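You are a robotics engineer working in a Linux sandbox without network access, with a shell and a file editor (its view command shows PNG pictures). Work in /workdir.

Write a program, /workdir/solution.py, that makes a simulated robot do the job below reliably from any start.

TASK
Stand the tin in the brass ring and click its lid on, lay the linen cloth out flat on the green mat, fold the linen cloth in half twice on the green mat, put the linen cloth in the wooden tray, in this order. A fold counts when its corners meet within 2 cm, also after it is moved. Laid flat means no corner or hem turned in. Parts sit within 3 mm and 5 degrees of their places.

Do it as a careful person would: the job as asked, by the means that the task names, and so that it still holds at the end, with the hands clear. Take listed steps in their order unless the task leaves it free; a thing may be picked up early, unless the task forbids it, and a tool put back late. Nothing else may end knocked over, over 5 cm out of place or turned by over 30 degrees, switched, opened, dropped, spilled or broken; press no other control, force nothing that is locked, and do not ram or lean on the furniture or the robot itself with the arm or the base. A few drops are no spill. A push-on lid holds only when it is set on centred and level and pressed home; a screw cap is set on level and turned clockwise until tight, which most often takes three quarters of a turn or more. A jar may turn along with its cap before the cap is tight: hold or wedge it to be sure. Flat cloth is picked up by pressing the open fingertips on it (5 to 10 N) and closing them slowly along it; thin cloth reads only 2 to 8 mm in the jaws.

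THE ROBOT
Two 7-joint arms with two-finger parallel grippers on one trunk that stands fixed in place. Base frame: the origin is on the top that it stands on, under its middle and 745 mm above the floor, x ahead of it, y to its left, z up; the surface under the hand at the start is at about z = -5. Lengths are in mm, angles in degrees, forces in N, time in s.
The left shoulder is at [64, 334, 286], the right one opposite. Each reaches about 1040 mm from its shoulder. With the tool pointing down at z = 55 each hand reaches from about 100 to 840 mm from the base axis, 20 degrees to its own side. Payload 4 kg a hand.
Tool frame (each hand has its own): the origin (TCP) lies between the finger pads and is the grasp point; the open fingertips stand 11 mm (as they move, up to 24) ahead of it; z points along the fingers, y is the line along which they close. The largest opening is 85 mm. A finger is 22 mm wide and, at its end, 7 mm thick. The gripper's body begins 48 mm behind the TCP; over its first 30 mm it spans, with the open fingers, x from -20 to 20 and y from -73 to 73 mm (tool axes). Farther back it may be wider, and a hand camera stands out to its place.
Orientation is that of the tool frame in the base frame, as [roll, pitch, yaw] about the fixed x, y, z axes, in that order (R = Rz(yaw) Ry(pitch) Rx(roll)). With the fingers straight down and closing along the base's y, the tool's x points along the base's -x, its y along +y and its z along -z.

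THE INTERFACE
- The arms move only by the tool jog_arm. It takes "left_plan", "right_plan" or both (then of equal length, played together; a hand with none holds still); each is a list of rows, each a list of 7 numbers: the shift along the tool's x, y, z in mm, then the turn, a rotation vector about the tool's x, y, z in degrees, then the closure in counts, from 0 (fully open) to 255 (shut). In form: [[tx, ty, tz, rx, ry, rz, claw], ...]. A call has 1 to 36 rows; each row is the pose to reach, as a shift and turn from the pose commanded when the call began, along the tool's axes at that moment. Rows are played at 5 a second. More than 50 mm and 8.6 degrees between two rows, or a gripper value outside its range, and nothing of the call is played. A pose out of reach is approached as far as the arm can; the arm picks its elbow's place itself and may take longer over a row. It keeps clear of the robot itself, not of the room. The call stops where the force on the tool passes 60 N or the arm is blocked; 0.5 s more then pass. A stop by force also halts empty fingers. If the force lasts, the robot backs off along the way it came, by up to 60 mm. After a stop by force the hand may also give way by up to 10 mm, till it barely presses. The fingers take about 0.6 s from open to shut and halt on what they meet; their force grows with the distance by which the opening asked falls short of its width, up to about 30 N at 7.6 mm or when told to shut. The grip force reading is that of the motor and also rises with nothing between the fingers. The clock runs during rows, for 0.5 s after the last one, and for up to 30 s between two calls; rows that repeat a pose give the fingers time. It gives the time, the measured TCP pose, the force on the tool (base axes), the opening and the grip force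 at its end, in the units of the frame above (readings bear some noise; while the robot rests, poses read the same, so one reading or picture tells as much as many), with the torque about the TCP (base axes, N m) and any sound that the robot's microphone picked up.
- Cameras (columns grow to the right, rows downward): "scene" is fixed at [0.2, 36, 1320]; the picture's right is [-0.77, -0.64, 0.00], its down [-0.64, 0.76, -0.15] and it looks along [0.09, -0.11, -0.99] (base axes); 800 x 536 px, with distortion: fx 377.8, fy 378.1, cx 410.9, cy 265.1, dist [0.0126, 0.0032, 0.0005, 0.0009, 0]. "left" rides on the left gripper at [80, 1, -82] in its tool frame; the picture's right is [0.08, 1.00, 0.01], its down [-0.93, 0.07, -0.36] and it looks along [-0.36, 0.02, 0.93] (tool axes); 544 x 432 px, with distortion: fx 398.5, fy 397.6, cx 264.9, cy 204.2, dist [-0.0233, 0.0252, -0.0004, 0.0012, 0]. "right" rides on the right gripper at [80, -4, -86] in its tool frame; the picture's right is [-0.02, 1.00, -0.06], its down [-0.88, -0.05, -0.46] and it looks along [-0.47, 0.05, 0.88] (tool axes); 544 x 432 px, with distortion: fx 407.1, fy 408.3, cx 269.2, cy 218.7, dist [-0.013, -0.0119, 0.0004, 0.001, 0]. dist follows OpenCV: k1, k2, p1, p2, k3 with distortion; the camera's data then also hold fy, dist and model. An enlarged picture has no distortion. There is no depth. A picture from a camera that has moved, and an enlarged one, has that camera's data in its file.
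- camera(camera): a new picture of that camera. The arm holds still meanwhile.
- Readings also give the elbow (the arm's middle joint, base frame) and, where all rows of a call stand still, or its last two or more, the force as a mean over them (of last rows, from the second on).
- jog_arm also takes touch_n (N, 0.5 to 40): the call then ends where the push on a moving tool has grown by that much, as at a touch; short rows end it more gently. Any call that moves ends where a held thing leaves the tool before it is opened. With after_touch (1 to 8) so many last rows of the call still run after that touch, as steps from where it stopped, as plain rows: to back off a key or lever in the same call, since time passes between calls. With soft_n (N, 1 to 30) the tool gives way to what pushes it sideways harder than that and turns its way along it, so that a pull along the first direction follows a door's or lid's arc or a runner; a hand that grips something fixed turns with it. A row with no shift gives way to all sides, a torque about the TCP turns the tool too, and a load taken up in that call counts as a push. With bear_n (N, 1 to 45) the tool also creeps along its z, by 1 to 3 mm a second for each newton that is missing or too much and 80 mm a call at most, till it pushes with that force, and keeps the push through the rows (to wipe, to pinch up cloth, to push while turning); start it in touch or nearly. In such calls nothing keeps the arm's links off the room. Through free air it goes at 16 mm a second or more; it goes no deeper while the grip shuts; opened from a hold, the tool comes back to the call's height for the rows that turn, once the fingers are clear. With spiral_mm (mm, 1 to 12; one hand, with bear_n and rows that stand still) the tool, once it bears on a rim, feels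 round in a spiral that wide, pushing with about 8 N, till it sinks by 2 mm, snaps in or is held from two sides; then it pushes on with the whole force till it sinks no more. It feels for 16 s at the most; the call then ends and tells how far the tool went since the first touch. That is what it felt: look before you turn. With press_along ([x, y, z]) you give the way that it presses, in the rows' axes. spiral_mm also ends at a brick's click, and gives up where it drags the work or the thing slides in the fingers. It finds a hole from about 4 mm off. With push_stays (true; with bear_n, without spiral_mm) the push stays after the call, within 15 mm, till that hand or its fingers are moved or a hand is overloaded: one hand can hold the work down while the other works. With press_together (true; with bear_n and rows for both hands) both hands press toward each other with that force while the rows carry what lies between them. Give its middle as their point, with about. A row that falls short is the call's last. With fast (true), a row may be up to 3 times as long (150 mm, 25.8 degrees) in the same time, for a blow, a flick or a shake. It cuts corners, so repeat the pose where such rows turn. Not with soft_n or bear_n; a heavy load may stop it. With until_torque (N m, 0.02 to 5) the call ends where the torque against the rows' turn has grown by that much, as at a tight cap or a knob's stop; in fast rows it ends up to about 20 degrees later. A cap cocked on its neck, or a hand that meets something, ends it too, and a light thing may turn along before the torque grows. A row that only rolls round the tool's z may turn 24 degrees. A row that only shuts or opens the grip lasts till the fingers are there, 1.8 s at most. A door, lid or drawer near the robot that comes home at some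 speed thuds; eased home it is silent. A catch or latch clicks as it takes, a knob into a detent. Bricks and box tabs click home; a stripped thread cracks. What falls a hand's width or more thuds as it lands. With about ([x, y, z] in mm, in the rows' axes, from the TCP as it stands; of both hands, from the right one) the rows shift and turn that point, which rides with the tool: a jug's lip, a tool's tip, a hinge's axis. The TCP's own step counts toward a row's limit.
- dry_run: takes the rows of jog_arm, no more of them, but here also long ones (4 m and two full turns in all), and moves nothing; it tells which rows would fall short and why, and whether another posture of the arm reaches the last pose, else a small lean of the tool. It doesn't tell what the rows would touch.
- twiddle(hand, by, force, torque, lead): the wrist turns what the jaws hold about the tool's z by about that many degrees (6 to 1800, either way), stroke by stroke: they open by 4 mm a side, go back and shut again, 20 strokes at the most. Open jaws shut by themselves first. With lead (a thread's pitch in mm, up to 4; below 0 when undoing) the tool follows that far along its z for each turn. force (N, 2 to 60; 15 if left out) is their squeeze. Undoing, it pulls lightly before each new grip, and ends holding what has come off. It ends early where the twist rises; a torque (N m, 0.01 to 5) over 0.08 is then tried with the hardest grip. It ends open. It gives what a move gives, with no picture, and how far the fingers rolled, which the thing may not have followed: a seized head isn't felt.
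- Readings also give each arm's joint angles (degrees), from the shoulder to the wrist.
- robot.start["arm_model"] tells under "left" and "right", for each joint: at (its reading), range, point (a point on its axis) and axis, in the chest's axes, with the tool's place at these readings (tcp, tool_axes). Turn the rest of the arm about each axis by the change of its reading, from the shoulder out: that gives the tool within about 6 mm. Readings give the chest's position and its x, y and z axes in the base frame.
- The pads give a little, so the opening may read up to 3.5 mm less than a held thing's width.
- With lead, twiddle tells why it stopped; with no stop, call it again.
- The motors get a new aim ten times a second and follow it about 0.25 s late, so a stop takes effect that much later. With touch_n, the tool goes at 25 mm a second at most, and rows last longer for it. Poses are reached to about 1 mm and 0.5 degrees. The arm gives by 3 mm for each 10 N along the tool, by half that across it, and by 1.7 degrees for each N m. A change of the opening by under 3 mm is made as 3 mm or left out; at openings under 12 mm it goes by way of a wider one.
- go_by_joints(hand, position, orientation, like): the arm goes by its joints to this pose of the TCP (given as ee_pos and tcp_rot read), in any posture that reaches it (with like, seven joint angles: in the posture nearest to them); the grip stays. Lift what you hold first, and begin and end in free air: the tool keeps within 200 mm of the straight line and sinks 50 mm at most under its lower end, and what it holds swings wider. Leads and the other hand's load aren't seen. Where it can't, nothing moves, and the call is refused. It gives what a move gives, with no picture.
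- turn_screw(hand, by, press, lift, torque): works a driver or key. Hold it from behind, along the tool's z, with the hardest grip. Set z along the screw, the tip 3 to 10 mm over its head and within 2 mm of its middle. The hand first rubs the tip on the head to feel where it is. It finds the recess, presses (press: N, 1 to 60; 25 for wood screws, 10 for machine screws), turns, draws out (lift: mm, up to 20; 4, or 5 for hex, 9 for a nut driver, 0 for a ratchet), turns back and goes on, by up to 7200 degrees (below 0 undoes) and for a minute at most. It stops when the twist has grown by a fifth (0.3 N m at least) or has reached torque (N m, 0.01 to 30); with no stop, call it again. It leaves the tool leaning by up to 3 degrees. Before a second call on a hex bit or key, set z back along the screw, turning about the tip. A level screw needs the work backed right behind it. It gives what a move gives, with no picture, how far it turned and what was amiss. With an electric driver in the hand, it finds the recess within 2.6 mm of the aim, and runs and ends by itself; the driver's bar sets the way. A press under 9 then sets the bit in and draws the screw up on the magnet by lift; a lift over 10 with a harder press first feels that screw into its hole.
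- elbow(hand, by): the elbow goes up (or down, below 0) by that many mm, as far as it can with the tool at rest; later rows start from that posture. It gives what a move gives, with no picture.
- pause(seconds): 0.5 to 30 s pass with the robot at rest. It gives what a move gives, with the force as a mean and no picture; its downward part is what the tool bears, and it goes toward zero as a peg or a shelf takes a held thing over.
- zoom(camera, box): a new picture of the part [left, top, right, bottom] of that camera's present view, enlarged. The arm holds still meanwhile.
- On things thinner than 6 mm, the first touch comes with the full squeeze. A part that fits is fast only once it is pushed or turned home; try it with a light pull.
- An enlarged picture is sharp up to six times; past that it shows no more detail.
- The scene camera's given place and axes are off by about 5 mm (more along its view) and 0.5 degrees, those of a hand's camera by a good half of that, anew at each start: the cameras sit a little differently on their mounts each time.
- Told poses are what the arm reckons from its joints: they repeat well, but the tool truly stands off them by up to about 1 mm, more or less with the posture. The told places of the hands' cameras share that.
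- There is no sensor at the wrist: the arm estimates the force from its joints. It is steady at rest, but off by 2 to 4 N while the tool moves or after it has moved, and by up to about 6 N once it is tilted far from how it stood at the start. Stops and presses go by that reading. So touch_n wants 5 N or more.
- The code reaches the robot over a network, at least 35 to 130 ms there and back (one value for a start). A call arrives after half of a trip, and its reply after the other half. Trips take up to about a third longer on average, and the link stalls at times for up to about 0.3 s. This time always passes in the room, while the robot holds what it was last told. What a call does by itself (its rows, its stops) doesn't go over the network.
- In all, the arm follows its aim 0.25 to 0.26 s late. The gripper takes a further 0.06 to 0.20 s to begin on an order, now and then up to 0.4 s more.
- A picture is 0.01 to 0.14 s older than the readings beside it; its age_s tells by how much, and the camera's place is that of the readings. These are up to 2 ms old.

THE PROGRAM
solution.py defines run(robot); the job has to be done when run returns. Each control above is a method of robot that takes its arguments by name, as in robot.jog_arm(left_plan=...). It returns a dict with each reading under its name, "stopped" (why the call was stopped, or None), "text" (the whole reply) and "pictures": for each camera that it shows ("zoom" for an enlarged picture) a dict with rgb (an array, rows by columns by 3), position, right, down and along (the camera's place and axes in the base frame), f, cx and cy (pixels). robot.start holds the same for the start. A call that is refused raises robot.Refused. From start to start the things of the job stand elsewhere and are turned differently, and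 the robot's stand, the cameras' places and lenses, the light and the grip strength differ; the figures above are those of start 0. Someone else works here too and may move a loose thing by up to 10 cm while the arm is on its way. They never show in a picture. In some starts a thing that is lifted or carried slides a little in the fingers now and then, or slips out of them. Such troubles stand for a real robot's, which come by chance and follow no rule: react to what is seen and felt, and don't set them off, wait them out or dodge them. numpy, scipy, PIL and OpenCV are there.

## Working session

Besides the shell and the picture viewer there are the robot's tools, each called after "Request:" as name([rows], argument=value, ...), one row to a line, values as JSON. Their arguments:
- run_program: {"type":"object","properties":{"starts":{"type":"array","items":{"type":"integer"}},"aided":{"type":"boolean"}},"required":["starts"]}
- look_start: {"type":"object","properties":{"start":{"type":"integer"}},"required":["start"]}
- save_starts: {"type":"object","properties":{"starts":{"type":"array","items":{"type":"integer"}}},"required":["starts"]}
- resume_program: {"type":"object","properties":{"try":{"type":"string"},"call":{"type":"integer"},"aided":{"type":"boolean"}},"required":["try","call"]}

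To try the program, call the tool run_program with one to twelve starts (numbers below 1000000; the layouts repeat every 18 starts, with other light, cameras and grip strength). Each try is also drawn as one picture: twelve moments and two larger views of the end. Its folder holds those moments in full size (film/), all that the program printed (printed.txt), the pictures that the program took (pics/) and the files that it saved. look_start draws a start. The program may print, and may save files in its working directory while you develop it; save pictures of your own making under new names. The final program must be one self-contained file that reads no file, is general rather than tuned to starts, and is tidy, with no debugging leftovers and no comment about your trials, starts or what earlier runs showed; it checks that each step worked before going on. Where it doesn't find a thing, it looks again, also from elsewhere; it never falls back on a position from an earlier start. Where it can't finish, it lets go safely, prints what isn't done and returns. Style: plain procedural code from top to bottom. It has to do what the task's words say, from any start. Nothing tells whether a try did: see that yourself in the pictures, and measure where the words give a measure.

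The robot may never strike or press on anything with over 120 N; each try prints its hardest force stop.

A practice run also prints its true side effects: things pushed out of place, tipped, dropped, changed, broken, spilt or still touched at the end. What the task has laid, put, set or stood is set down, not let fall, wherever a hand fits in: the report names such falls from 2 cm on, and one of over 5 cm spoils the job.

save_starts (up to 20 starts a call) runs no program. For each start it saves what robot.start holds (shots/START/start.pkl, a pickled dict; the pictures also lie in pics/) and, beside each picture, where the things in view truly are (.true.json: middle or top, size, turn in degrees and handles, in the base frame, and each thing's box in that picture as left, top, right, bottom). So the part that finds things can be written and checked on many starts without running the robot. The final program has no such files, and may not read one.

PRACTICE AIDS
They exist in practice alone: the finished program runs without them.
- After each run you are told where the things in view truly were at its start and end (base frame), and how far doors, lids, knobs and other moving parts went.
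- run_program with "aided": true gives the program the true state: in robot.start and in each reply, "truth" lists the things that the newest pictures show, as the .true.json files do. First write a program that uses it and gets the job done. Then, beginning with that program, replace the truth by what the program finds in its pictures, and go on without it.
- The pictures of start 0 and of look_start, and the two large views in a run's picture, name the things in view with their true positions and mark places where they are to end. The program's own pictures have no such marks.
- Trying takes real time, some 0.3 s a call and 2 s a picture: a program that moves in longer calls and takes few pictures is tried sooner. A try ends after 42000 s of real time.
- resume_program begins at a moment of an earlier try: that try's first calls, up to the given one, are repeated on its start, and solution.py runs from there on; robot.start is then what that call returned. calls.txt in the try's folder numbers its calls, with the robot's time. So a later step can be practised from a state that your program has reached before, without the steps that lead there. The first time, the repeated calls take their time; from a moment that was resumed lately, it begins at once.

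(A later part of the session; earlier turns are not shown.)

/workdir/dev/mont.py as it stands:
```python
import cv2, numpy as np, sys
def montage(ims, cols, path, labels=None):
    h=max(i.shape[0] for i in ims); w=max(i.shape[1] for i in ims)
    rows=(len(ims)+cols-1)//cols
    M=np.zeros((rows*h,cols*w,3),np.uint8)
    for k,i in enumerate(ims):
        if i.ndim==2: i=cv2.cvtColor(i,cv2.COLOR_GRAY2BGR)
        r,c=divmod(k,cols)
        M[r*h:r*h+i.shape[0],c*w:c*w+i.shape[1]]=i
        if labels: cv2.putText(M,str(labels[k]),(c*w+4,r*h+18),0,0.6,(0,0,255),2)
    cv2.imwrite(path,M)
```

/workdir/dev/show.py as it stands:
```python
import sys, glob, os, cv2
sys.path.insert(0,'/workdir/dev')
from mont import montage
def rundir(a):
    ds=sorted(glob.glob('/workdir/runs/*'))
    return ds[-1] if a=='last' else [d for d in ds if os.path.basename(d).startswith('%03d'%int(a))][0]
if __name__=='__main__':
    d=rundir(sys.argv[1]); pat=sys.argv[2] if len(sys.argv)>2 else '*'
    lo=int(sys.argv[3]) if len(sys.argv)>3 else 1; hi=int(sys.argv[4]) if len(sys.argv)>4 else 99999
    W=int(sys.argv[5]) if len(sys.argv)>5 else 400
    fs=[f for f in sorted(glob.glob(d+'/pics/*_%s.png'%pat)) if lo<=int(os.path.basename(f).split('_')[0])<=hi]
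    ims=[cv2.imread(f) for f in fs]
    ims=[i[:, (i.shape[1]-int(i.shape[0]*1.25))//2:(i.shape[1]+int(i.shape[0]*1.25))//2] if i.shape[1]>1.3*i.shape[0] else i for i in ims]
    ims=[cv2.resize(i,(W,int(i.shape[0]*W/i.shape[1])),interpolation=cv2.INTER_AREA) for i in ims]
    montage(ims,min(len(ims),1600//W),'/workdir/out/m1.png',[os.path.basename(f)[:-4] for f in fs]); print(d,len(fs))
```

```bash
cd /workdir; d=$(ls -d runs/* | tail -1); cut -c1-145 $d/log.txt; python3 dev/show.py last '[lr]*' 98 999 320; tail -1 $d/calls.txt
```

```text
  cloth  [[557, -195, -5], [291, -399, -5], [86, -144, -5], [347, 66, -3]] top -1.0 open 0.99 {}
down l t 192.1 rt 10 [225.3, -49.4, 18.2, 128.6, 0.1, -0.2, 129.0] F [-1.8, -0.2, 2.6] w 42.5 0.4 J [67, 40, 1, 113, -1, 27, -14]
down r t 193.9 rt 14 [416.2, -287.1, 18.9, 129.0, -0.1, 0.0, 129.0] F [0.0, -0.2, 0.6] w 41.4 0.4 J [7, 37, 1, 123, -2, 20, -56]
pinch l t 201.9 rt 48 [225.3, -49.9, 19.9, 128.6, -0.2, -0.3, 255.0] F [-0.8, 0.8, 6.6] w 2.2 5.6 J [66, 40, 0, 113, -1, 27, -14]
pinch r t 201.9 rt 48 [416.5, -286.6, 20.5, 128.9, 0.3, -0.0, 255.0] F [0.5, -0.9, 3.8] w 2.2 10.8 J [8, 36, 1, 124, -2, 20, -56]
207.9 w [2.2, 1.9] [[-322, 10, -154], [-309, -23, -153], [14, -15, -150], [13, 7, -151]] top 16 0.1
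213.1 w [2.2, 1.9] [[-246, 259, -4], [-243, 257, -5], [67, 134, -5], [66, 137, -2]] top 16 0.49
  cloth free [[521, -156, -4], [518, -155, -5], [227, 8, -5], [230, 9, -2]] top 8.0 open 0.51 {}
  cloth  [[521, -156, -4], [518, -155, -5], [227, 8, -5], [230, 9, -2]] top 8.0 open 0.51 {}
depth 154.32279904669397
down r t 240.6 rt 133 [305.1, -196.6, 18.5, 60.5, 0.2, 0.3, 123.0] F [0.7, -0.1, 0.3] w 44.0 0.1 J [29, 33, 1, 138, -5, 8, -143]
right up r t 244.9 rt 149 [304.2, -197.6, 76.5, 60.6, 0.1, 0.2, 255.0] F [-0.2, 1.5, -0.6] w 1.5 32.0 J [31, 22, 4, 136, -4, 22, -143]
244.9 w [18.5, 1.5] [[-142, 47, -110], [-141, 49, -111], [138, -75, -111], [135, -73, -108]] top -38 0.43
247.4 w [50.0, 1.5] [[-142, 48, -4], [-142, 50, -5], [137, -74, -5], [134, -71, -2]] top 67 0.43
a l t 250.0 rt 167 [371.8, -78.1, 28.5, 60.4, -12.4, -22.0, 255.0] F [-2.3, 0.9, 4.9] w 2.2 31.9 J [32, 48, -8, 100, -35, 34, 112]
250.0 w [2.2, 1.5] [[-145, 45, -8], [-143, 46, -10], [120, -50, -10], [114, -44, -6]] top 62 0.41
252.4 w [2.2, 1.5] [[-131, 44, -60], [-139, 45, -60], [109, -30, -60], [101, -23, -58]] top 20 0.38
259.9 w [2.2, 1.5] [[0, 24, -159], [-8, 5, -172], [12, 17, -139], [17, -5, -125]] top 21 0.1
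264.4 w [2.2, 1.5] [[5, 153, -11], [-1, 168, -10], [16, 129, -11], [20, 113, -11]] top 21 0.25
267.4 w [18.5, 17.8] [[-26, 152, -20], [-32, 168, -20], [-15, 128, -20], [-10, 112, -20]] top 2 0.27
  cloth free [[352, 28, -5], [368, 33, -4], [326, 21, -5], [311, 15, -5]] top 17.0 open 0.27 {}
/workdir/runs/019_start14 13
112 275.9 s camera
```

View /workdir/out/m1.png

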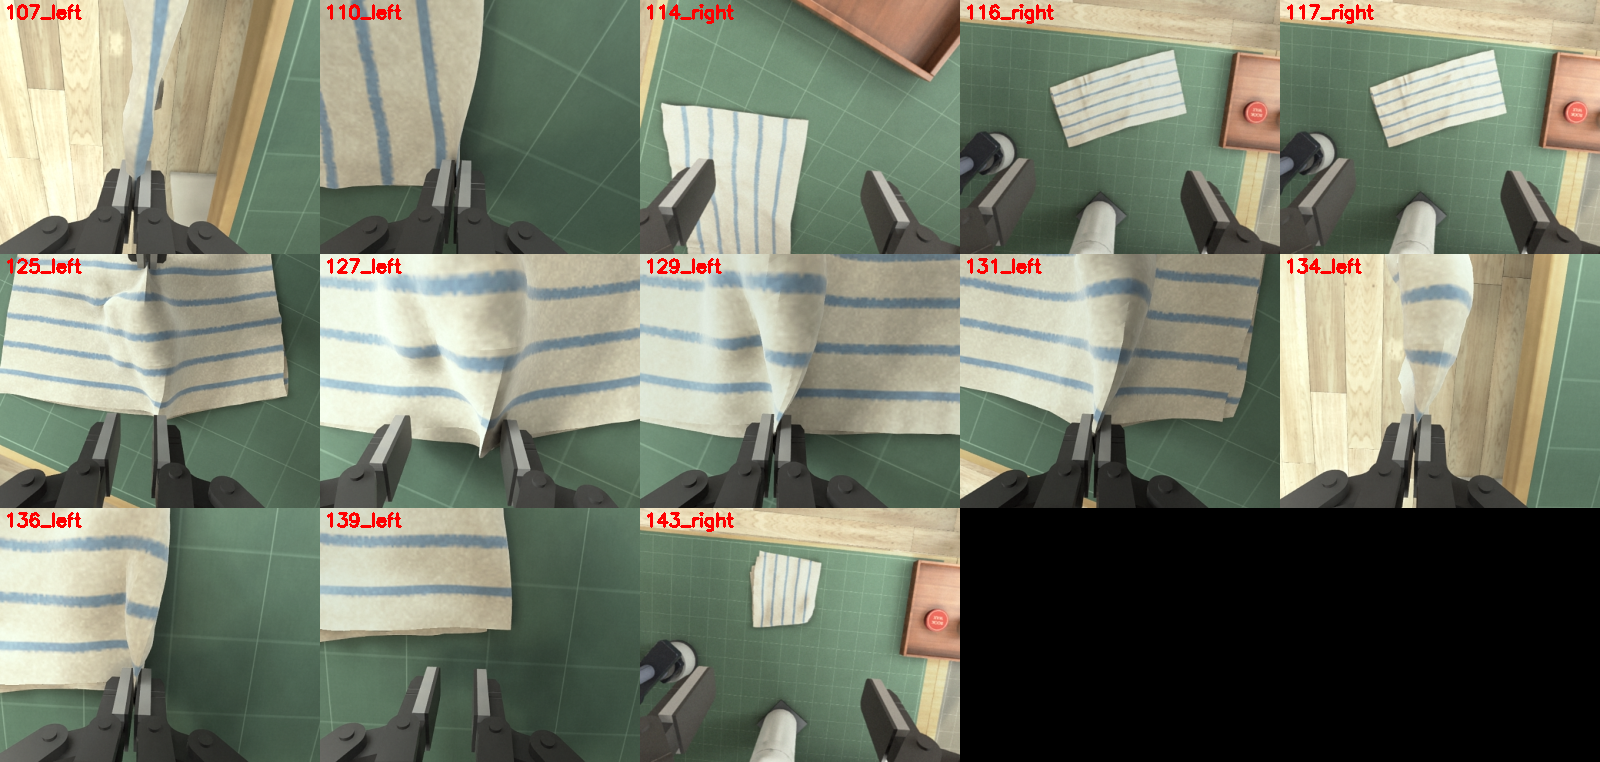

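```bash
cd /workdir; wc -l dev/*.py; cat dev/base.py
```

```text
   28 dev/aid.py
  245 dev/base.py
  151 dev/cl.py
   44 dev/cl2.py
   21 dev/e1.py
   17 dev/e10.py
   22 dev/e11.py
   31 dev/e12.py
   26 dev/e13.py
   21 dev/e14.py
   38 dev/e15.py
   20 dev/e2.py
   29 dev/e3.py
   22 dev/e4.py
   16 dev/e5.py
   23 dev/e6.py
   26 dev/e7.py
   35 dev/e8.py
   14 dev/e9.py
   20 dev/geo.py
   11 dev/mont.py
   12 dev/multi.py
   15 dev/show.py
   27 dev/snaps.py
   10 dev/t1.py
   37 dev/t2.py
   15 dev/t3.py
  109 dev/vis.py
 1085 total
import numpy as np, cv2, time, json, pickle
from scipy.spatial.transform import Rotation as Rot
from scipy import ndimage as ndi

S = {}
HANDS = ('left', 'right')
FOOT = {'left': np.array([60., 330.]), 'right': np.array([60., -330.])}

def unit(v):
    v = np.asarray(v, float); return v / (np.linalg.norm(v) + 1e-12)
def ang(v): return float(np.degrees(np.arctan2(v[1], v[0])))
def dirv(a): return np.array([np.cos(np.radians(a)), np.sin(np.radians(a))])
def wrap(a, p=360.): return (a + p / 2) % p - p / 2

def tool_axes(q):
    """q: x y z yaw leanx leany claw; lean = the way that the fingers point off the vertical (degrees)"""
    return (Rot.from_rotvec([q[5], -q[4], 0], degrees=True) * Rot.from_euler('z', q[3], degrees=True)).as_matrix() @ np.diag([-1., 1., -1.])

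def note(r):
    S['last'] = r
    return r

def mid_yaw(h, xy):
    return ang(np.asarray(xy[:2]) - FOOT[h]) + 180

def pose(h):
    r = S['last']
    p = np.array(r[h + '_ee_pos'], float); R = Rot.from_euler('xyz', r[h + '_tcp_rot'], degrees=True).as_matrix()
    z = R[:, 2]
    lean = unit(z[:2]) * np.degrees(np.arctan2(np.hypot(z[0], z[1]), -z[2]))
    U = Rot.from_rotvec([lean[1], -lean[0], 0], degrees=True).as_matrix().T @ R
    yaw = ang(-U[:, 0])
    q7 = r[h + '_joint angles'][6]
    ref = mid_yaw(h, p - 300 * z) - (q7 if h == 'left' else -q7)
    return np.array([*p, ref + wrap(yaw - ref), *lean, S['claw'][h]])

def play(paths, start=None, **kw):
    n = max(len(p) for p in paths.values())
    i = 0
    while i < n:
        args = {}
        for h, path in paths.items():
            q0 = path[min(i, len(path)) - 1] if i else start[h] if start else pose(h); R0 = tool_axes(q0)
            rows = []
            for k in range(i, min(n, i + 36)):
                q = path[min(k, len(path) - 1)]
                rows.append([*map(float, R0.T @ (q[:3] - q0[:3])), *map(float, Rot.from_matrix(R0.T @ tool_axes(q)).as_rotvec(degrees=True)), float(np.clip(q[6], 0, 255))])
            S['claw'][h] = q[6]
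            args[h + '_plan'] = rows
        r = note(S['robot'].jog_arm(**args, **kw))
        extra = {k: v for k, v in r.items() if not k.startswith(('left_', 'right_', 'chest')) and k not in ('text', 'clock', 'truth', 'pictures') and v and 'joints allow' not in k}
        if extra and 'as much as was asked' not in str(extra): print('   ', str(extra)[:160])
        if r['stopped']:
            return r
        i += 36
    return r

def at(q, xy=None, z=None, yaw=None, lean=None, claw=None, dz=0):
    q = (pose(q) if isinstance(q, str) else q).copy()
    if xy is not None: q[:2] = np.asarray(xy)[:2]
    if z is not None: q[2] = z
    if yaw is not None: q[3] = yaw
    if lean is not None: q[4:6] = lean
    if claw is not None: q[6] = claw
    q[2] += dz
    return q

def move(targets, step=40, turn=7.0, hold=0, n=1, **kw):
    targets = {h: (t if isinstance(t, list) else [t]) for h, t in targets.items()}
    cur = {h: pose(h) for h in targets}
    paths = {h: [] for h in targets}
    for k in range(max(map(len, targets.values()))):
        nxt = {h: t[min(k, len(t) - 1)] for h, t in targets.items()}
        m = n
        for h in targets:
            d = nxt[h] - cur[h]
            m = max(m, int(np.ceil(np.linalg.norm(d[:3]) / step)), int(np.ceil((abs(d[3]) + np.linalg.norm(d[4:6])) / turn)))
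        for h in targets:
            paths[h] += [cur[h] + (nxt[h] - cur[h]) * (i + 1) / m for i in range(m)]
        cur = nxt
    return play({h: p + [p[-1]] * hold for h, p in paths.items()}, **kw)

def claw(w): return float(np.clip((85 - w) * 3, 0, 255))

def truth(name, r=None, key='centre'):
    r = r or S['last']
    for t in r.get('truth', []):
        if t['name'] == name and key in t:
            return t

def init(robot):
    S['robot'] = robot
    r = note(robot.start if 'left_width' in robot.start else robot.pause(seconds=.5))
    S['claw'] = {h: (255 if r[h + '_grip_force'] > 10 else claw(r[h + '_width'])) for h in HANDS}
    S['t0'] = time.time()

def brief(tag, h, r=None):
    r = r or S['last']
    print(tag, h[0], 't', r['clock'], 'rt %.0f' % (time.time() - S['t0']), pose(h).round(1).tolist(), 'F', r[h + '_ft_force'], 'w', r[h + '_width'], r[h + '_grip_force'], 'J', np.round(r[h + '_joint angles']).astype(int).tolist())

def cloth(tag=''):
    c = truth('linen cloth')
    if c:
        print('  cloth', tag, np.array(c['own_corners']).astype(int).tolist(), 'top', c['top_z'], 'open', c['lies_open'], {k: v for k, v in c.items() if k not in ('own_corners', 'top_z', 'lies_open', 'name', 'centre', 'corners', 'box')})
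        return np.array(c['own_corners'])

def project(pic, P):
    P=np.asarray(P,float); d=P-np.asarray(pic['position'])
    z=d@np.asarray(pic['along']); x=d@np.asarray(pic['right'])/z; y=d@np.asarray(pic['down'])/z
    if pic.get('dist') is not None:
        k1,k2,p1,p2,k3=pic['dist']; r=np.minimum(x*x+y*y,3)
        g=1+k1*r+k2*r*r+k3*r**3
        x,y=x*g+2*p1*x*y+p2*(r+2*x*x), y*g+p1*(r+2*y*y)+2*p2*x*y
    u=pic['cx']+pic['f']*x; v=pic['cy']+pic.get('fy',pic['f'])*y
    return np.stack([np.where(z>1,u,-1e4),np.where(z>1,v,-1e4)],-1)

def top_view(c, rad=260, z=0):
    if 'scene' not in S: S['scene'] = S['robot'].camera(camera='scene')['pictures']['scene']
    uv = project(S['scene'], [[c[0] + rad * np.cos(a), c[1] + rad * np.sin(a), z] for a in np.arange(0, 6.28, .3)])
    H, W = S['scene']['rgb'].shape[:2]
    lo = np.maximum(uv.min(0), 0); hi = np.minimum(uv.max(0), [W, H])
    r = S['robot'].zoom(camera='scene', box=[int(lo[0]), int(lo[1]), int(hi[0]), int(hi[1])])
    if 'truth' in r: S['last']['truth'] = r['truth']
    return r['pictures']['zoom']

def near_yaw(h, xy, yaw, period=180., ref=None):
    mid = mid_yaw(h, xy); ref = pose(h)[3] if ref is None else ref
    c = [yaw + k * period for k in range(-8, 9) if abs(yaw + k * period - mid) < 160]
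    return min(c, key=lambda a: abs(a - ref))

import builtins
_log = open('log.txt', 'a')
def print(*a):
    builtins.print(*a, file=_log, flush=True)

def swing(h, a, b):
    """way points from a to b round the arm's foot"""
    ra, rb = a[:2] - FOOT[h], b[:2] - FOOT[h]
    turn = wrap(ang(rb) - ang(ra))
    n = int(abs(turn) // 25) + 1
    out = []
    for t in np.arange(1, n + 1) / n:
        q = a + (b - a) * t
        q[:2] = FOOT[h] + dirv(ang(ra) + turn * t) * (np.linalg.norm(ra) * (1 - t) + np.linalg.norm(rb) * t)
        out.append(q)
    return out

def dense(start, points, step=40, turn=7.5):
    out = []
    for q in points:
        d = q - start
        m = max(1, int(np.ceil(np.linalg.norm(d[:3]) / step)), int(np.ceil((abs(d[3]) + np.linalg.norm(d[4:6])) / turn)))
        out += [start + d * (i + 1) / m for i in range(m)]
        start = q
    return out

def travel(goals, clear=110):
    paths = {}
    for h, b in goals.items():
        a = pose(h); top = S['z0'] + clear
        pts = [at(a, z=top)] if a[2] < top - 5 else []
        pts += swing(h, pts[-1] if pts else a, at(b, z=max(top, b[2])))
        if b[2] < top: pts.append(b)
        paths[h] = dense(a, pts, 70, 18)
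    return play(paths, fast=True)

def mount(h):
    if 'mount' + h not in S:
        pic = S['robot'].camera(camera=h)['pictures'][h]
        q = pose(h); R = tool_axes(q)
        m = dict(pic); m['position'] = R.T @ (pic['position'] - q[:3])
        for k in ('right', 'down', 'along'): m[k] = R.T @ pic[k]
        S['mount' + h] = m
    return S['mount' + h]

def view_pose(h, xy, height, yaw):
    m = mount(h)
    ray = unit(np.array([0, 0, 290.]) - m['position'])
    q = np.array([0, 0, 0, yaw, 0, 0, 0.])
    d = tool_axes(q) @ ray
    q[4:6] = -unit(d[:2]) * np.degrees(np.arccos(-d[2]))
    q[:3] = np.array([xy[0], xy[1], S['z0'] + height]) - tool_axes(q) @ m['position']
    return q

def snap(h, tag='', pic=None):
    if pic is None:
        r = S['robot'].camera(camera=h); pic = r['pictures'][h]
        if 'truth' in r: S['last']['truth'] = r['truth']
    S['n'] = S.get('n', 0) + 1
    pickle.dump(dict(pic=pic, cam=h, tag=tag, last={k: v for k, v in S['last'].items() if k != 'pictures'}, S={k: v for k, v in S.items() if k in ('u', 'v', 'front', 'end', 'z0')}), open('snap%02d.pkl' % S['n'], 'wb'))
    return pic

def wrist(q): return q[:3] - 309.5 * tool_axes(q)[:, 2]

def posture(h, q):
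    """joint angles with the elbow straight up, or None"""
    w = wrist(q) - [*FOOT[h], 286]; R = tool_axes(q)
    d = np.linalg.norm(w); a, b = 421., 314.5
    if not a - b < d < a + b: return None
    az = ang(w)
    j4 = 180 - np.degrees(np.arccos((a * a + b * b - d * d) / (2 * a * b)))
    j2 = np.degrees(np.arctan2(np.hypot(w[0], w[1]), w[2]) - np.arccos((a * a + d * d - b * b) / (2 * a * d)))
    M = Rot.from_euler('ZY', [az, j2 + j4], degrees=True).inv() * Rot.from_matrix(R @ np.diag([-1, -1, 1]))
    j5, j6, j7 = M.as_euler('ZYZ', degrees=True)
    s = -1 if h == 'left' else 1
    return np.array([s * az, j2, 0, j4, -s * j5, j6, -s * j7])

def in_reach(h, q, spare=15):
    j = posture(h, q)
    return j is not None and 12 < j[3] < 142 and 8 < j[5] < 113 and abs(j[6]) < 175 - spare and abs(j[4]) < 150

def jump(h, q):
    if pose(h)[2] < S['z0'] + 130: move({h: at(h, z=S['z0'] + 140)})
    try:
        r = note(S['robot'].go_by_joints(hand=h, position=[float(x) for x in q[:3]], orientation=[float(x) for x in Rot.from_matrix(tool_axes(q)).as_euler('xyz', degrees=True)], like=[float(x) for x in posture(h, q)]))
        if r['stopped']: print('   jump', r['stopped'])
    except S['robot'].Refused as e:
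        print('   refused', e); travel({h: q})

def eased(path, start, n=5):
    a = np.array([start] * (n - 1) + list(path) + [path[-1]] * (n - 1))
    return [a[i:i + n].mean(0) for i in range(len(a) - n + 1)]

def together(targets, step=40, turn=7.0):
    cur = {h: pose(h) for h in targets}
    paths = {h: [] for h in targets}
    for k in range(max(map(len, targets.values()))):
        nxt = {h: t[min(k, len(t) - 1)] for h, t in targets.items()}
        m = max(len(dense(cur[h], [nxt[h]], step, turn)) for h in targets)
        for h in targets:
            paths[h] += [cur[h] + (nxt[h] - cur[h]) * (i + 1) / m for i in range(m)]
        cur = nxt
    return paths

def carry(targets, step=40, turn=7.0, **kw):
    return play({h: eased(p, pose(h)) for h, p in together(targets, step, turn).items()}, **kw)

def view_pose(h, xy, height, yaw):
    m = mount(h)
    ray = unit(m['along'] - .12 * m['down'])
    q = np.array([0, 0, 0, yaw, 0, 0, 0.])
    d = tool_axes(q) @ ray
    q[4:6] = -unit(d[:2]) * np.degrees(np.arccos(-d[2]))
    q[:3] = np.array([xy[0], xy[1], S['z0'] + height]) - tool_axes(q) @ m['position']
    return q
```

```bash
cd /workdir; cat dev/vis.py dev/aid.py dev/cl.py
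```

```text
MAP_LOW, MAP_SIZE = np.array([-100., -700.]), (900, 1100)
GRID = np.stack(np.meshgrid(np.arange(MAP_SIZE[0]), np.arange(MAP_SIZE[1])), -1) + MAP_LOW

def on_plane(pic, P, z):
    P = np.asarray(P, float); c = np.asarray(pic['position'])
    return (c + (P - c) * ((c[2] - z) / np.maximum(c[2] - P[..., 2], 20))[..., None])[..., :2]

def plan_view(pic, z):
    coarse = GRID[2::5, 2::5]
    uv = project(pic, np.dstack([coarse, np.full(coarse.shape[:2], z)])).astype(np.float32)
    uv = cv2.resize(uv, MAP_SIZE, interpolation=cv2.INTER_LINEAR)
    rows, cols = pic['rgb'].shape[:2]
    seen = (uv[..., 0] > 1) & (uv[..., 0] < cols - 2) & (uv[..., 1] > 1) & (uv[..., 1] < rows - 2)
    return cv2.remap(np.float32(pic['rgb']), uv, None, cv2.INTER_LINEAR), seen

def fill(mask, pts, value):
    cv2.fillConvexPoly(mask, cv2.convexHull(np.int32(np.round(np.clip(np.asarray(pts) - MAP_LOW, -9000, 9000)))), value)

def circle(c, r, z):
    return [[*(np.asarray(c[:2]) + r * dirv(a)), z] for a in range(0, 360, 20)]

def disc(r): return cv2.getStructuringElement(cv2.MORPH_ELLIPSE, (2 * r + 1, 2 * r + 1))

def open_mat(pic, hand):
    m = np.zeros(MAP_SIZE[::-1], np.uint8); z0 = S['z0']
    fill(m, S['mat'], 1)
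    fill(m, on_plane(pic, [[*p, z0 + dz] for p in S['tray'] for dz in (0, 26)], z0), 0)
    fill(m, on_plane(pic, circle([0, 0], 58, z0) + circle([-60, 0], 58, z0) + circle([10, 0], 62, z0 + 90) + circle([-30, 0], 40, 350), z0), 0)
    for h in HANDS:
        fill(m, on_plane(pic, circle(FOOT[h], 76, z0) + circle(FOOT[h], 62, 330), z0), 0)
    if hand:
        q = pose(hand); R = tool_axes(q)
        for s in (-1, 1):
            fill(m, on_plane(pic, [q[:3] + R @ [x, s * y, z] for x in (-15, 15) for y in (39, 66) for z in (-50, 14)], z0), 0)
    return cv2.erode(m, disc(4)) > 0

def tints(rgb, blur):
    L = np.log(cv2.GaussianBlur(np.float32(rgb), (0, 0), blur) + 8)
    return L[..., 1] - .65 * L[..., 0] - .35 * L[..., 2], L[..., 2] - L[..., 0]

def outline(mask):
    c = max(cv2.findContours(np.uint8(mask), cv2.RETR_EXTERNAL, cv2.CHAIN_APPROX_NONE)[0], key=len)[:, 0].astype(float)
    if cv2.contourArea(np.float32(c), True) < 0: c = c[::-1]
    c = ndi.gaussian_filter1d(c, 1.2, axis=0, mode='wrap')
    c = np.vstack([c, c[:1]])
    s = np.r_[0, np.cumsum(np.linalg.norm(np.diff(c, axis=0), axis=1))]
    t = np.arange(0, s[-1], 1.)
    return np.c_[np.interp(t, s, c[:, 0]), np.interp(t, s, c[:, 1])] + MAP_LOW

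def line_fit(pts):
    c = pts.mean(0); _, sv, vt = np.linalg.svd(pts - c, full_matrices=False)
    d = vt[0] * np.sign(vt[0] @ (pts[-1] - pts[0]) + 1e-9)
    return c, d, sv[1] / np.sqrt(len(pts))

def cross(a, b): return a[..., 0] * b[..., 1] - a[..., 1] * b[..., 0]

def find_cloth(pic, hand):
    rgb, seen = plan_view(pic, S['z0'] + 2)
    free = seen & open_mat(pic, hand)
    green, blue = tints(rgb, 1.0)
    if free.sum() < 5000: return None
    g = green[free]; hi = np.percentile(g, 90)
    g = np.clip(g, hi - .45, hi); cut = hi - .12
    for _ in range(8):
        if not (g < cut).any(): return None
        cut = (np.median(g[g < cut]) + np.median(g[g >= cut])) / 2
    m = cv2.morphologyEx(np.uint8(free & (green < cut)), cv2.MORPH_OPEN, disc(2))
    n, lab, st, _ = cv2.connectedComponentsWithStats(cv2.erode(m, disc(7)))
    if n < 2: return None
    core = np.uint8(lab == 1 + np.argmax(st[1:, 4]))
    if core.sum() < 3000: return None
    n, lab = cv2.connectedComponents(m & cv2.dilate(core, disc(30)))
    mask = ndi.binary_fill_holes(lab == np.median(lab[core > 0]))
    edge = outline(mask)
    ij = np.int32(np.round(edge - MAP_LOW))
    cut_off = cv2.erode(np.uint8(free), disc(3))[ij[:, 1], ij[:, 0]] == 0
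    inner = cv2.erode(np.uint8(mask), disc(4)) > 0
    b = cv2.GaussianBlur(blue, (0, 0), 1.0)
    grad = (cv2.Sobel(b, cv2.CV_32F, 1, 0) + 1j * cv2.Sobel(b, cv2.CV_32F, 0, 1)) * inner
    cl = dict(rgb=rgb, mask=mask, edge=edge, cut_off=cut_off, area=float(mask.sum()), middle=GRID[mask].mean(0), stripes=-grad ** 2, blue=blue)
    cl['tips'] = find_tips(cl)
    return cl

def stripe_way(cl, p, r):
    i, j = np.int32(np.round(p - MAP_LOW)); w = np.s_[max(j - r, 0):j + r + 1, max(i - r, 0):i + r + 1]
    s = cl['stripes'][w][np.linalg.norm(GRID[w] - p, axis=-1) < r]
    return np.degrees(np.angle(s.sum())) / 2, abs(s.sum()) / (np.abs(s).sum() + 1e-9)

def find_tips(cl):
    e = cl['edge']; n = len(e)
    a, b = np.roll(e, 3, 0) - np.roll(e, 16, 0), np.roll(e, -16, 0) - np.roll(e, -3, 0)
    bend = np.degrees(np.arctan2(cross(a, b), (a * b).sum(1)))
    a, b = e - np.roll(e, 9, 0), np.roll(e, -9, 0) - e
    sharp = np.degrees(np.arctan2(cross(a, b), (a * b).sum(1)))
    tips = []
    for i in np.flatnonzero((sharp == ndi.maximum_filter1d(sharp, 25, mode='wrap')) & (bend > 35)):
        (c1, d1, r1), (c2, d2, r2) = [line_fit(e[(i + s * np.arange(4, 34)) % n]) for s in (1, -1)]
        opening = np.degrees(np.arctan2(cross(d1, d2), d1 @ d2)) % 360
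        if opening > 300: opening = 0
        inward = dirv(ang(d1) + opening / 2)
        way, sure = stripe_way(cl, e[i] + inward * 12, 30)
        skew = max(abs(wrap(ang(d) - way, 90)) for d in (d1, d2))
        point = c1 + d1 * cross(c2 - c1, d2) / (cross(d1, d2) + 1e-9)
        blunt = np.linalg.norm(point - e[i])
        cost = ((opening - 90) / 18) ** 2 + (skew / 14) ** 2 + (max(r1, r2) / 1.3) ** 2 + (max(blunt - 2, 0) / 2.5) ** 2 + ((1 - sure) / .35) ** 2
        cut = cl['cut_off'][(i + np.arange(-8, 9)) % n].any()
        tips.append(dict(i=i, at=point if blunt < 5 else e[i], inward=inward, opening=opening, skew=skew, rough=max(r1, r2), blunt=blunt, sure=sure,
                         cut=cut, corner=0. if cut else float(np.exp(-cost / 2)), hand=int(abs(wrap(ang(d1) - way, 180)) < 45)))
    return tips
def frame():
    S['last']['truth'] = S['robot'].camera(camera='scene')['truth'] + S['robot'].camera(camera='right')['truth'] + S['robot'].camera(camera='left')['truth']
    m = truth('green mat', key='top'); t = truth('wooden tray')
    u = dirv(m['yaw']); v = dirv(m['yaw'] - 90)
    S['u'], S['v'] = u, v
    S['front'] = np.dot(m['top'][:2], v) + 340
    box = cv2.boxPoints((tuple(t['centre'][:2]), tuple(t['size'][:2]), t['yaw']))
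    S['end'] = (box @ u).max()
    S['z0'] = m['top'][2]; S['tray'] = box; S['mat'] = cv2.boxPoints((tuple(m['top'][:2]), tuple(m['size']), m['yaw']))
    S['bay'] = truth('wooden tray', key='top')
    print('frame', m['yaw'], S['front'], S['end'])
def W(a, b): return S['u'] * a + S['v'] * b

def tip(w): return float(np.interp(w, [0, 20, 35, 50, 70, 85], [24.3, 24.1, 23, 21, 16.5, 11]))


def park(h):
    xy = {'left': [450, 330], 'right': [430, -560]}[h]
    q = pose(h); m = mid_yaw(h, xy)
    return at(h, xy, 200, np.clip(q[3], m - 100, m + 100), lean=[0, 0])

def restore(path):
    d = pickle.load(open(path, 'rb')); st = int(path.split('start')[1].split('/')[0])
    S.update(d['S'])
    T = sum([json.load(open(f'/workdir/shots/{st}/pics/000_{c}.true.json'))['things'] for c in ('scene', 'left', 'right')], [])
    m = [t for t in T if t['name'] == 'green mat'][0]; t = T[0]
    S['mat'] = cv2.boxPoints((tuple(m['top'][:2]), tuple(m['size']), m['yaw'])); S['tray'] = cv2.boxPoints((tuple(t['centre'][:2]), tuple(t['size'][:2]), t['yaw']))
    S['mid'] = W(max(S['end'] + 200, -330), S['front'] - 170)
def tip_pose(xy, z, yaw, lean, w):
    """pose with the fingertips at xy, z over the mat"""
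    q = np.array([0, 0, 0, yaw, *lean, claw(w)], float)
    R = tool_axes(q)
    q[:3] = np.array([xy[0], xy[1], S['z0'] + z + 11 * abs(R[2, 0]) + (w / 2 + 7) * abs(R[2, 1])]) - R[:, 2] * tip(w)
    return q

def hand_clear(h, q):
    R = tool_axes(q)
    for p, r in (([0, 0, -60], 50), ([0, 35, -60], 30), ([0, -35, -60], 30), ([85, 0, -90], 32), ([55, 0, -160], 50), ([0, 0, -250], 50)):
        c = q[:3] + R @ p
        if np.linalg.norm(c[:2] - [15, 0]) < r + 58 or any(np.linalg.norm(c[:2] - f) < r + 62 for f in FOOT.values()): return False
    return True

def hold_pose(h, xy, z, yaw):
    for lean in range(0, 36, 2):
        q = tip_pose(xy, z, yaw, unit(FOOT[h] - xy) * lean, 0)
        j = posture(h, q)
        if j is not None and j[3] < 141: return q
    return tip_pose(xy, z, yaw, [0, 0], 0)

def pinch_poses(h, xy, yaw, w):
    out = []
    for k in range(-3, 4):
        y = yaw + 180 * k
        if abs(y - mid_yaw(h, xy)) > 160: continue
        side = dirv(y) * np.sign(dirv(y) @ (FOOT[h] - xy))
        for lean in range(0, 26, 2):
            q = tip_pose(xy, 0, y, side * lean, w)
            if in_reach(h, q):
                if hand_clear(h, q): out.append(q)
                break
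    return out

def seg_dist(p, a, b):
    return np.linalg.norm(p - a - (b - a) * np.clip((p - a) @ (b - a) / ((b - a) @ (b - a)), 0, 1))

def arms_apart(ql, qr):
    w = {'left': wrist(ql)[:2], 'right': wrist(qr)[:2]}
    arm = min(seg_dist(FOOT['left'] + (w['left'] - FOOT['left']) * t, FOOT['right'], w['right']) for t in np.linspace(.3, 1, 15))
    balls = [[(q[:3] + tool_axes(q) @ p, r) for p, r in (([0, 30, -60], 40), ([0, -30, -60], 40), ([85, 0, -90], 32), ([55, 0, -160], 50), ([0, 0, -200], 50))] for q in (ql, qr)]
    return arm > 135 and min(np.linalg.norm(a - b) - r - s for a, r in balls[0] for b, s in balls[1]) > 25

def pinch(goals, n=6, press=2.0):
    z0 = S['z0']
    order = sorted(goals, key=lambda h: h != 'right')
    for h in order: jump(h, at(goals[h], z=z0 + 130))
    move({h: [at(q, dz=40), at(q, dz=20), at(q, dz=7)] for h, q in goals.items()}, step=25)
    for h in goals:
        move({h: at(goals[h], dz=-7)}, step=2, touch_n=5); brief('down', h)
    paths = {}
    for h, q in goals.items():
        w = 85 - q[6] / 3
        paths[h] = [at(h, dz=tip(x) - tip(w) - press, claw=claw(x)) for x in [w, w, *np.linspace(w, 0, n + 1)[1:], 0]]
    play(paths)
    for h in goals: brief('pinch', h)

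def hem_profile(cl):
    e = cl['edge']; ij = np.int32(np.round(e - MAP_LOW))
    s = cl['stripes']; f = lambda a: cv2.GaussianBlur(np.float32(a), (0, 0), 10)[ij[:, 1], ij[:, 0]]
    way = f(s.real) + 1j * f(s.imag)
    t = np.roll(e, -10, 0) - np.roll(e, 10, 0)
    skew = wrap(np.degrees(np.arctan2(t[:, 1], t[:, 0]) - np.angle(way) / 2), 90)
    return np.exp(-(skew / 12) ** 2 / 2)

def grip_options(h, t, mode):
    out = []
    depth = 30 if t['opening'] > 60 else 24
    for turn in (0, 90, 45, -45):
        for q in pinch_poses(h, t['at'] + t['inward'] * depth, ang(t['inward']) + mode + turn, 34):
            out.append((.15 * (turn != 0) + np.linalg.norm(q[4:6]) / 100, q))
    return out

def choose_pair(cl, mode, before=None):
    hem = hem_profile(cl); n = len(hem); best = []
    tips = [t for t in cl['tips'] if not t['cut']]
    for a in tips:
        for b in tips:
            d = np.linalg.norm(a['at'] - b['at'])
            if d < 170: continue
            i, m = (a['i'], (b['i'] - a['i']) % n) if (b['i'] - a['i']) % n < n / 2 else (b['i'], (a['i'] - b['i']) % n)
            quality = hem[(i + np.arange(m)) % n].mean() * np.clip((d / m - .8) / .15, 0, 1)
            score = min(d, 320) / 300 * (.5 + 1.5 * quality) + .7 * (a['corner'] + b['corner']) - max(d - 350, 0) / 60
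            if before is not None and all(np.linalg.norm(before - t['at'], axis=1).min() < 60 for t in (a, b)): score -= 1.2
            best.append((score, a, b, quality))
    top = None
    for score, a, b, quality in sorted(best, key=lambda x: -x[0]):
        if top and score < top[0]: break
        turn = wrap(ang(S['u']) - ang(a['at'] - b['at']))
        for h, t in (('left', a), ('right', b)):
            if h not in t: t[h] = grip_options(h, t, mode)
        for cl_, ql in a['left']:
            for cr, qr in b['right']:
                s = score - cl_ - cr - abs(turn) / 400 - (abs(ql[3] + turn - 120) + abs(qr[3] + turn - 190)) / 3000
                if (top is None or s > top[0]) and -15 < ql[3] + turn < 255 and 50 < qr[3] + turn < 320 and arms_apart(ql, qr):
                    top = (s, ql, qr, turn, a, b, quality)
    return top

def tip_xy(q): return (q[:3] + tool_axes(q)[:, 2] * 24)[:2]

def pair_pose(mid, axis, span, z, yaws):
    return {h: hold_pose(h, mid + s * dirv(axis) * span / 2, z, yaws[h] + axis) for h, s in zip(HANDS, (1, -1))}

def seq(poses): return {h: [p[h] for p in poses] for h in HANDS}

def look_cloth(tag='free'):
    if np.linalg.norm(pose('left')[:2] - park('left')[:2]) > 50: travel({'left': park('left'), 'right': at('right', z=max(pose('right')[2], 140), claw=0)})
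    jump('right', view_pose('right', S['mid'], 560, ang(-S['v']) % 360))
    if S['claw']['right'] > 0: move({'right': at('right', claw=0)})
    pic = snap('right', tag); cloth(tag)
    return find_cloth(pic, 'right')

def spread(cl, mode, before):
    u, v, F, z0 = S['u'], S['v'], S['front'], S['z0']
    top = choose_pair(cl, mode, before)
    if top is None:
        print('no pair'); return drag_one(cl, mode)
    s, ql, qr, turn, a, b, quality = top
    print('pair %.2f' % s, a['at'].round(), b['at'].round(), 'c %.2f %.2f q %.2f turn %.0f' % (a['corner'], b['corner'], quality, turn))
    pinch({'left': ql, 'right': qr})
    pl, pr = tip_xy(ql), tip_xy(qr); axis = ang(u) - turn; span = np.linalg.norm(pl - pr); mid = (pl + pr) / 2
    yaws = {'left': ql[3] - axis, 'right': qr[3] - axis}
    uc = S['mid'] @ u; air = W(uc, F - 200)
    carry(seq([pair_pose(mid, axis, span - 6, 40, yaws), pair_pose(mid, axis, span - 10, 150, yaws)] + [pair_pose(mid + (air - mid) * t, axis + turn * t, span - 10, 150 + 190 * min(1, 1.5 * t), yaws) for t in np.linspace(0, 1, 7)[1:]]))
    for h in HANDS: brief('up', h)
    axis += turn
    if min(S['last'][h + '_width'] for h in HANDS) > .4:
        move(pair_pose(air, axis, min(span + 160, 420), 340, yaws), step=2.4, touch_n=5)
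        for h in HANDS: brief('taut', h)
        print('span', round(span), end := round(np.linalg.norm(tip_xy(pose('left')) - tip_xy(pose('right'))))); cloth('taut')
        span = end - 8
    carry(seq([pair_pose(W(uc, F - b), axis, span, z, yaws) for b, z in ((200, 339), (320, 335), (310, 300), (90, 50), (45, 22))]), step=30)
    for h in HANDS: brief('laid', h)
    cloth('laid')
    move({h: at(h, claw=claw(40)) for h in HANDS}, n=3, hold=1)
    return np.array([tip_xy(pose(h)) for h in HANDS])

def drag_out(h):
    u, v, F, z0 = S['u'], S['v'], S['front'], S['z0']
    a, b = W(S['mid'] @ u + 270, F - 140), W(S['mid'] @ u - 150, F - 160)
    q = pose(h); top = at(q, z=z0 + 420)
    yaw = np.clip(q[3], 140, 300) if h == 'right' else np.clip(q[3], 0, 240)
    carry({h: [at(q, dz=60), top] + swing(h, top, at(top, a, yaw=yaw, lean=[0, 0]))}, 45)
    carry({h: [at(h, b + u * 60, z=70), at(h, b, z=z0 + 40)]}, step=35); brief('dragged', h)
    move({h: at(h, claw=claw(50))})

def drag_one(cl, mode):
    opts = [(t['corner'] + np.linalg.norm(t['at'] - cl['middle']) / 200 - c - .3 * (h == 'left'), h, q) for t in cl['tips'] if not t['cut'] for h in HANDS for c, q in grip_options(h, t, mode)]
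    s, h, q = max(opts, key=lambda x: x[0])
    if h == 'left': travel({'right': park('right')})
    pinch({h: q}); drag_out(h)
```

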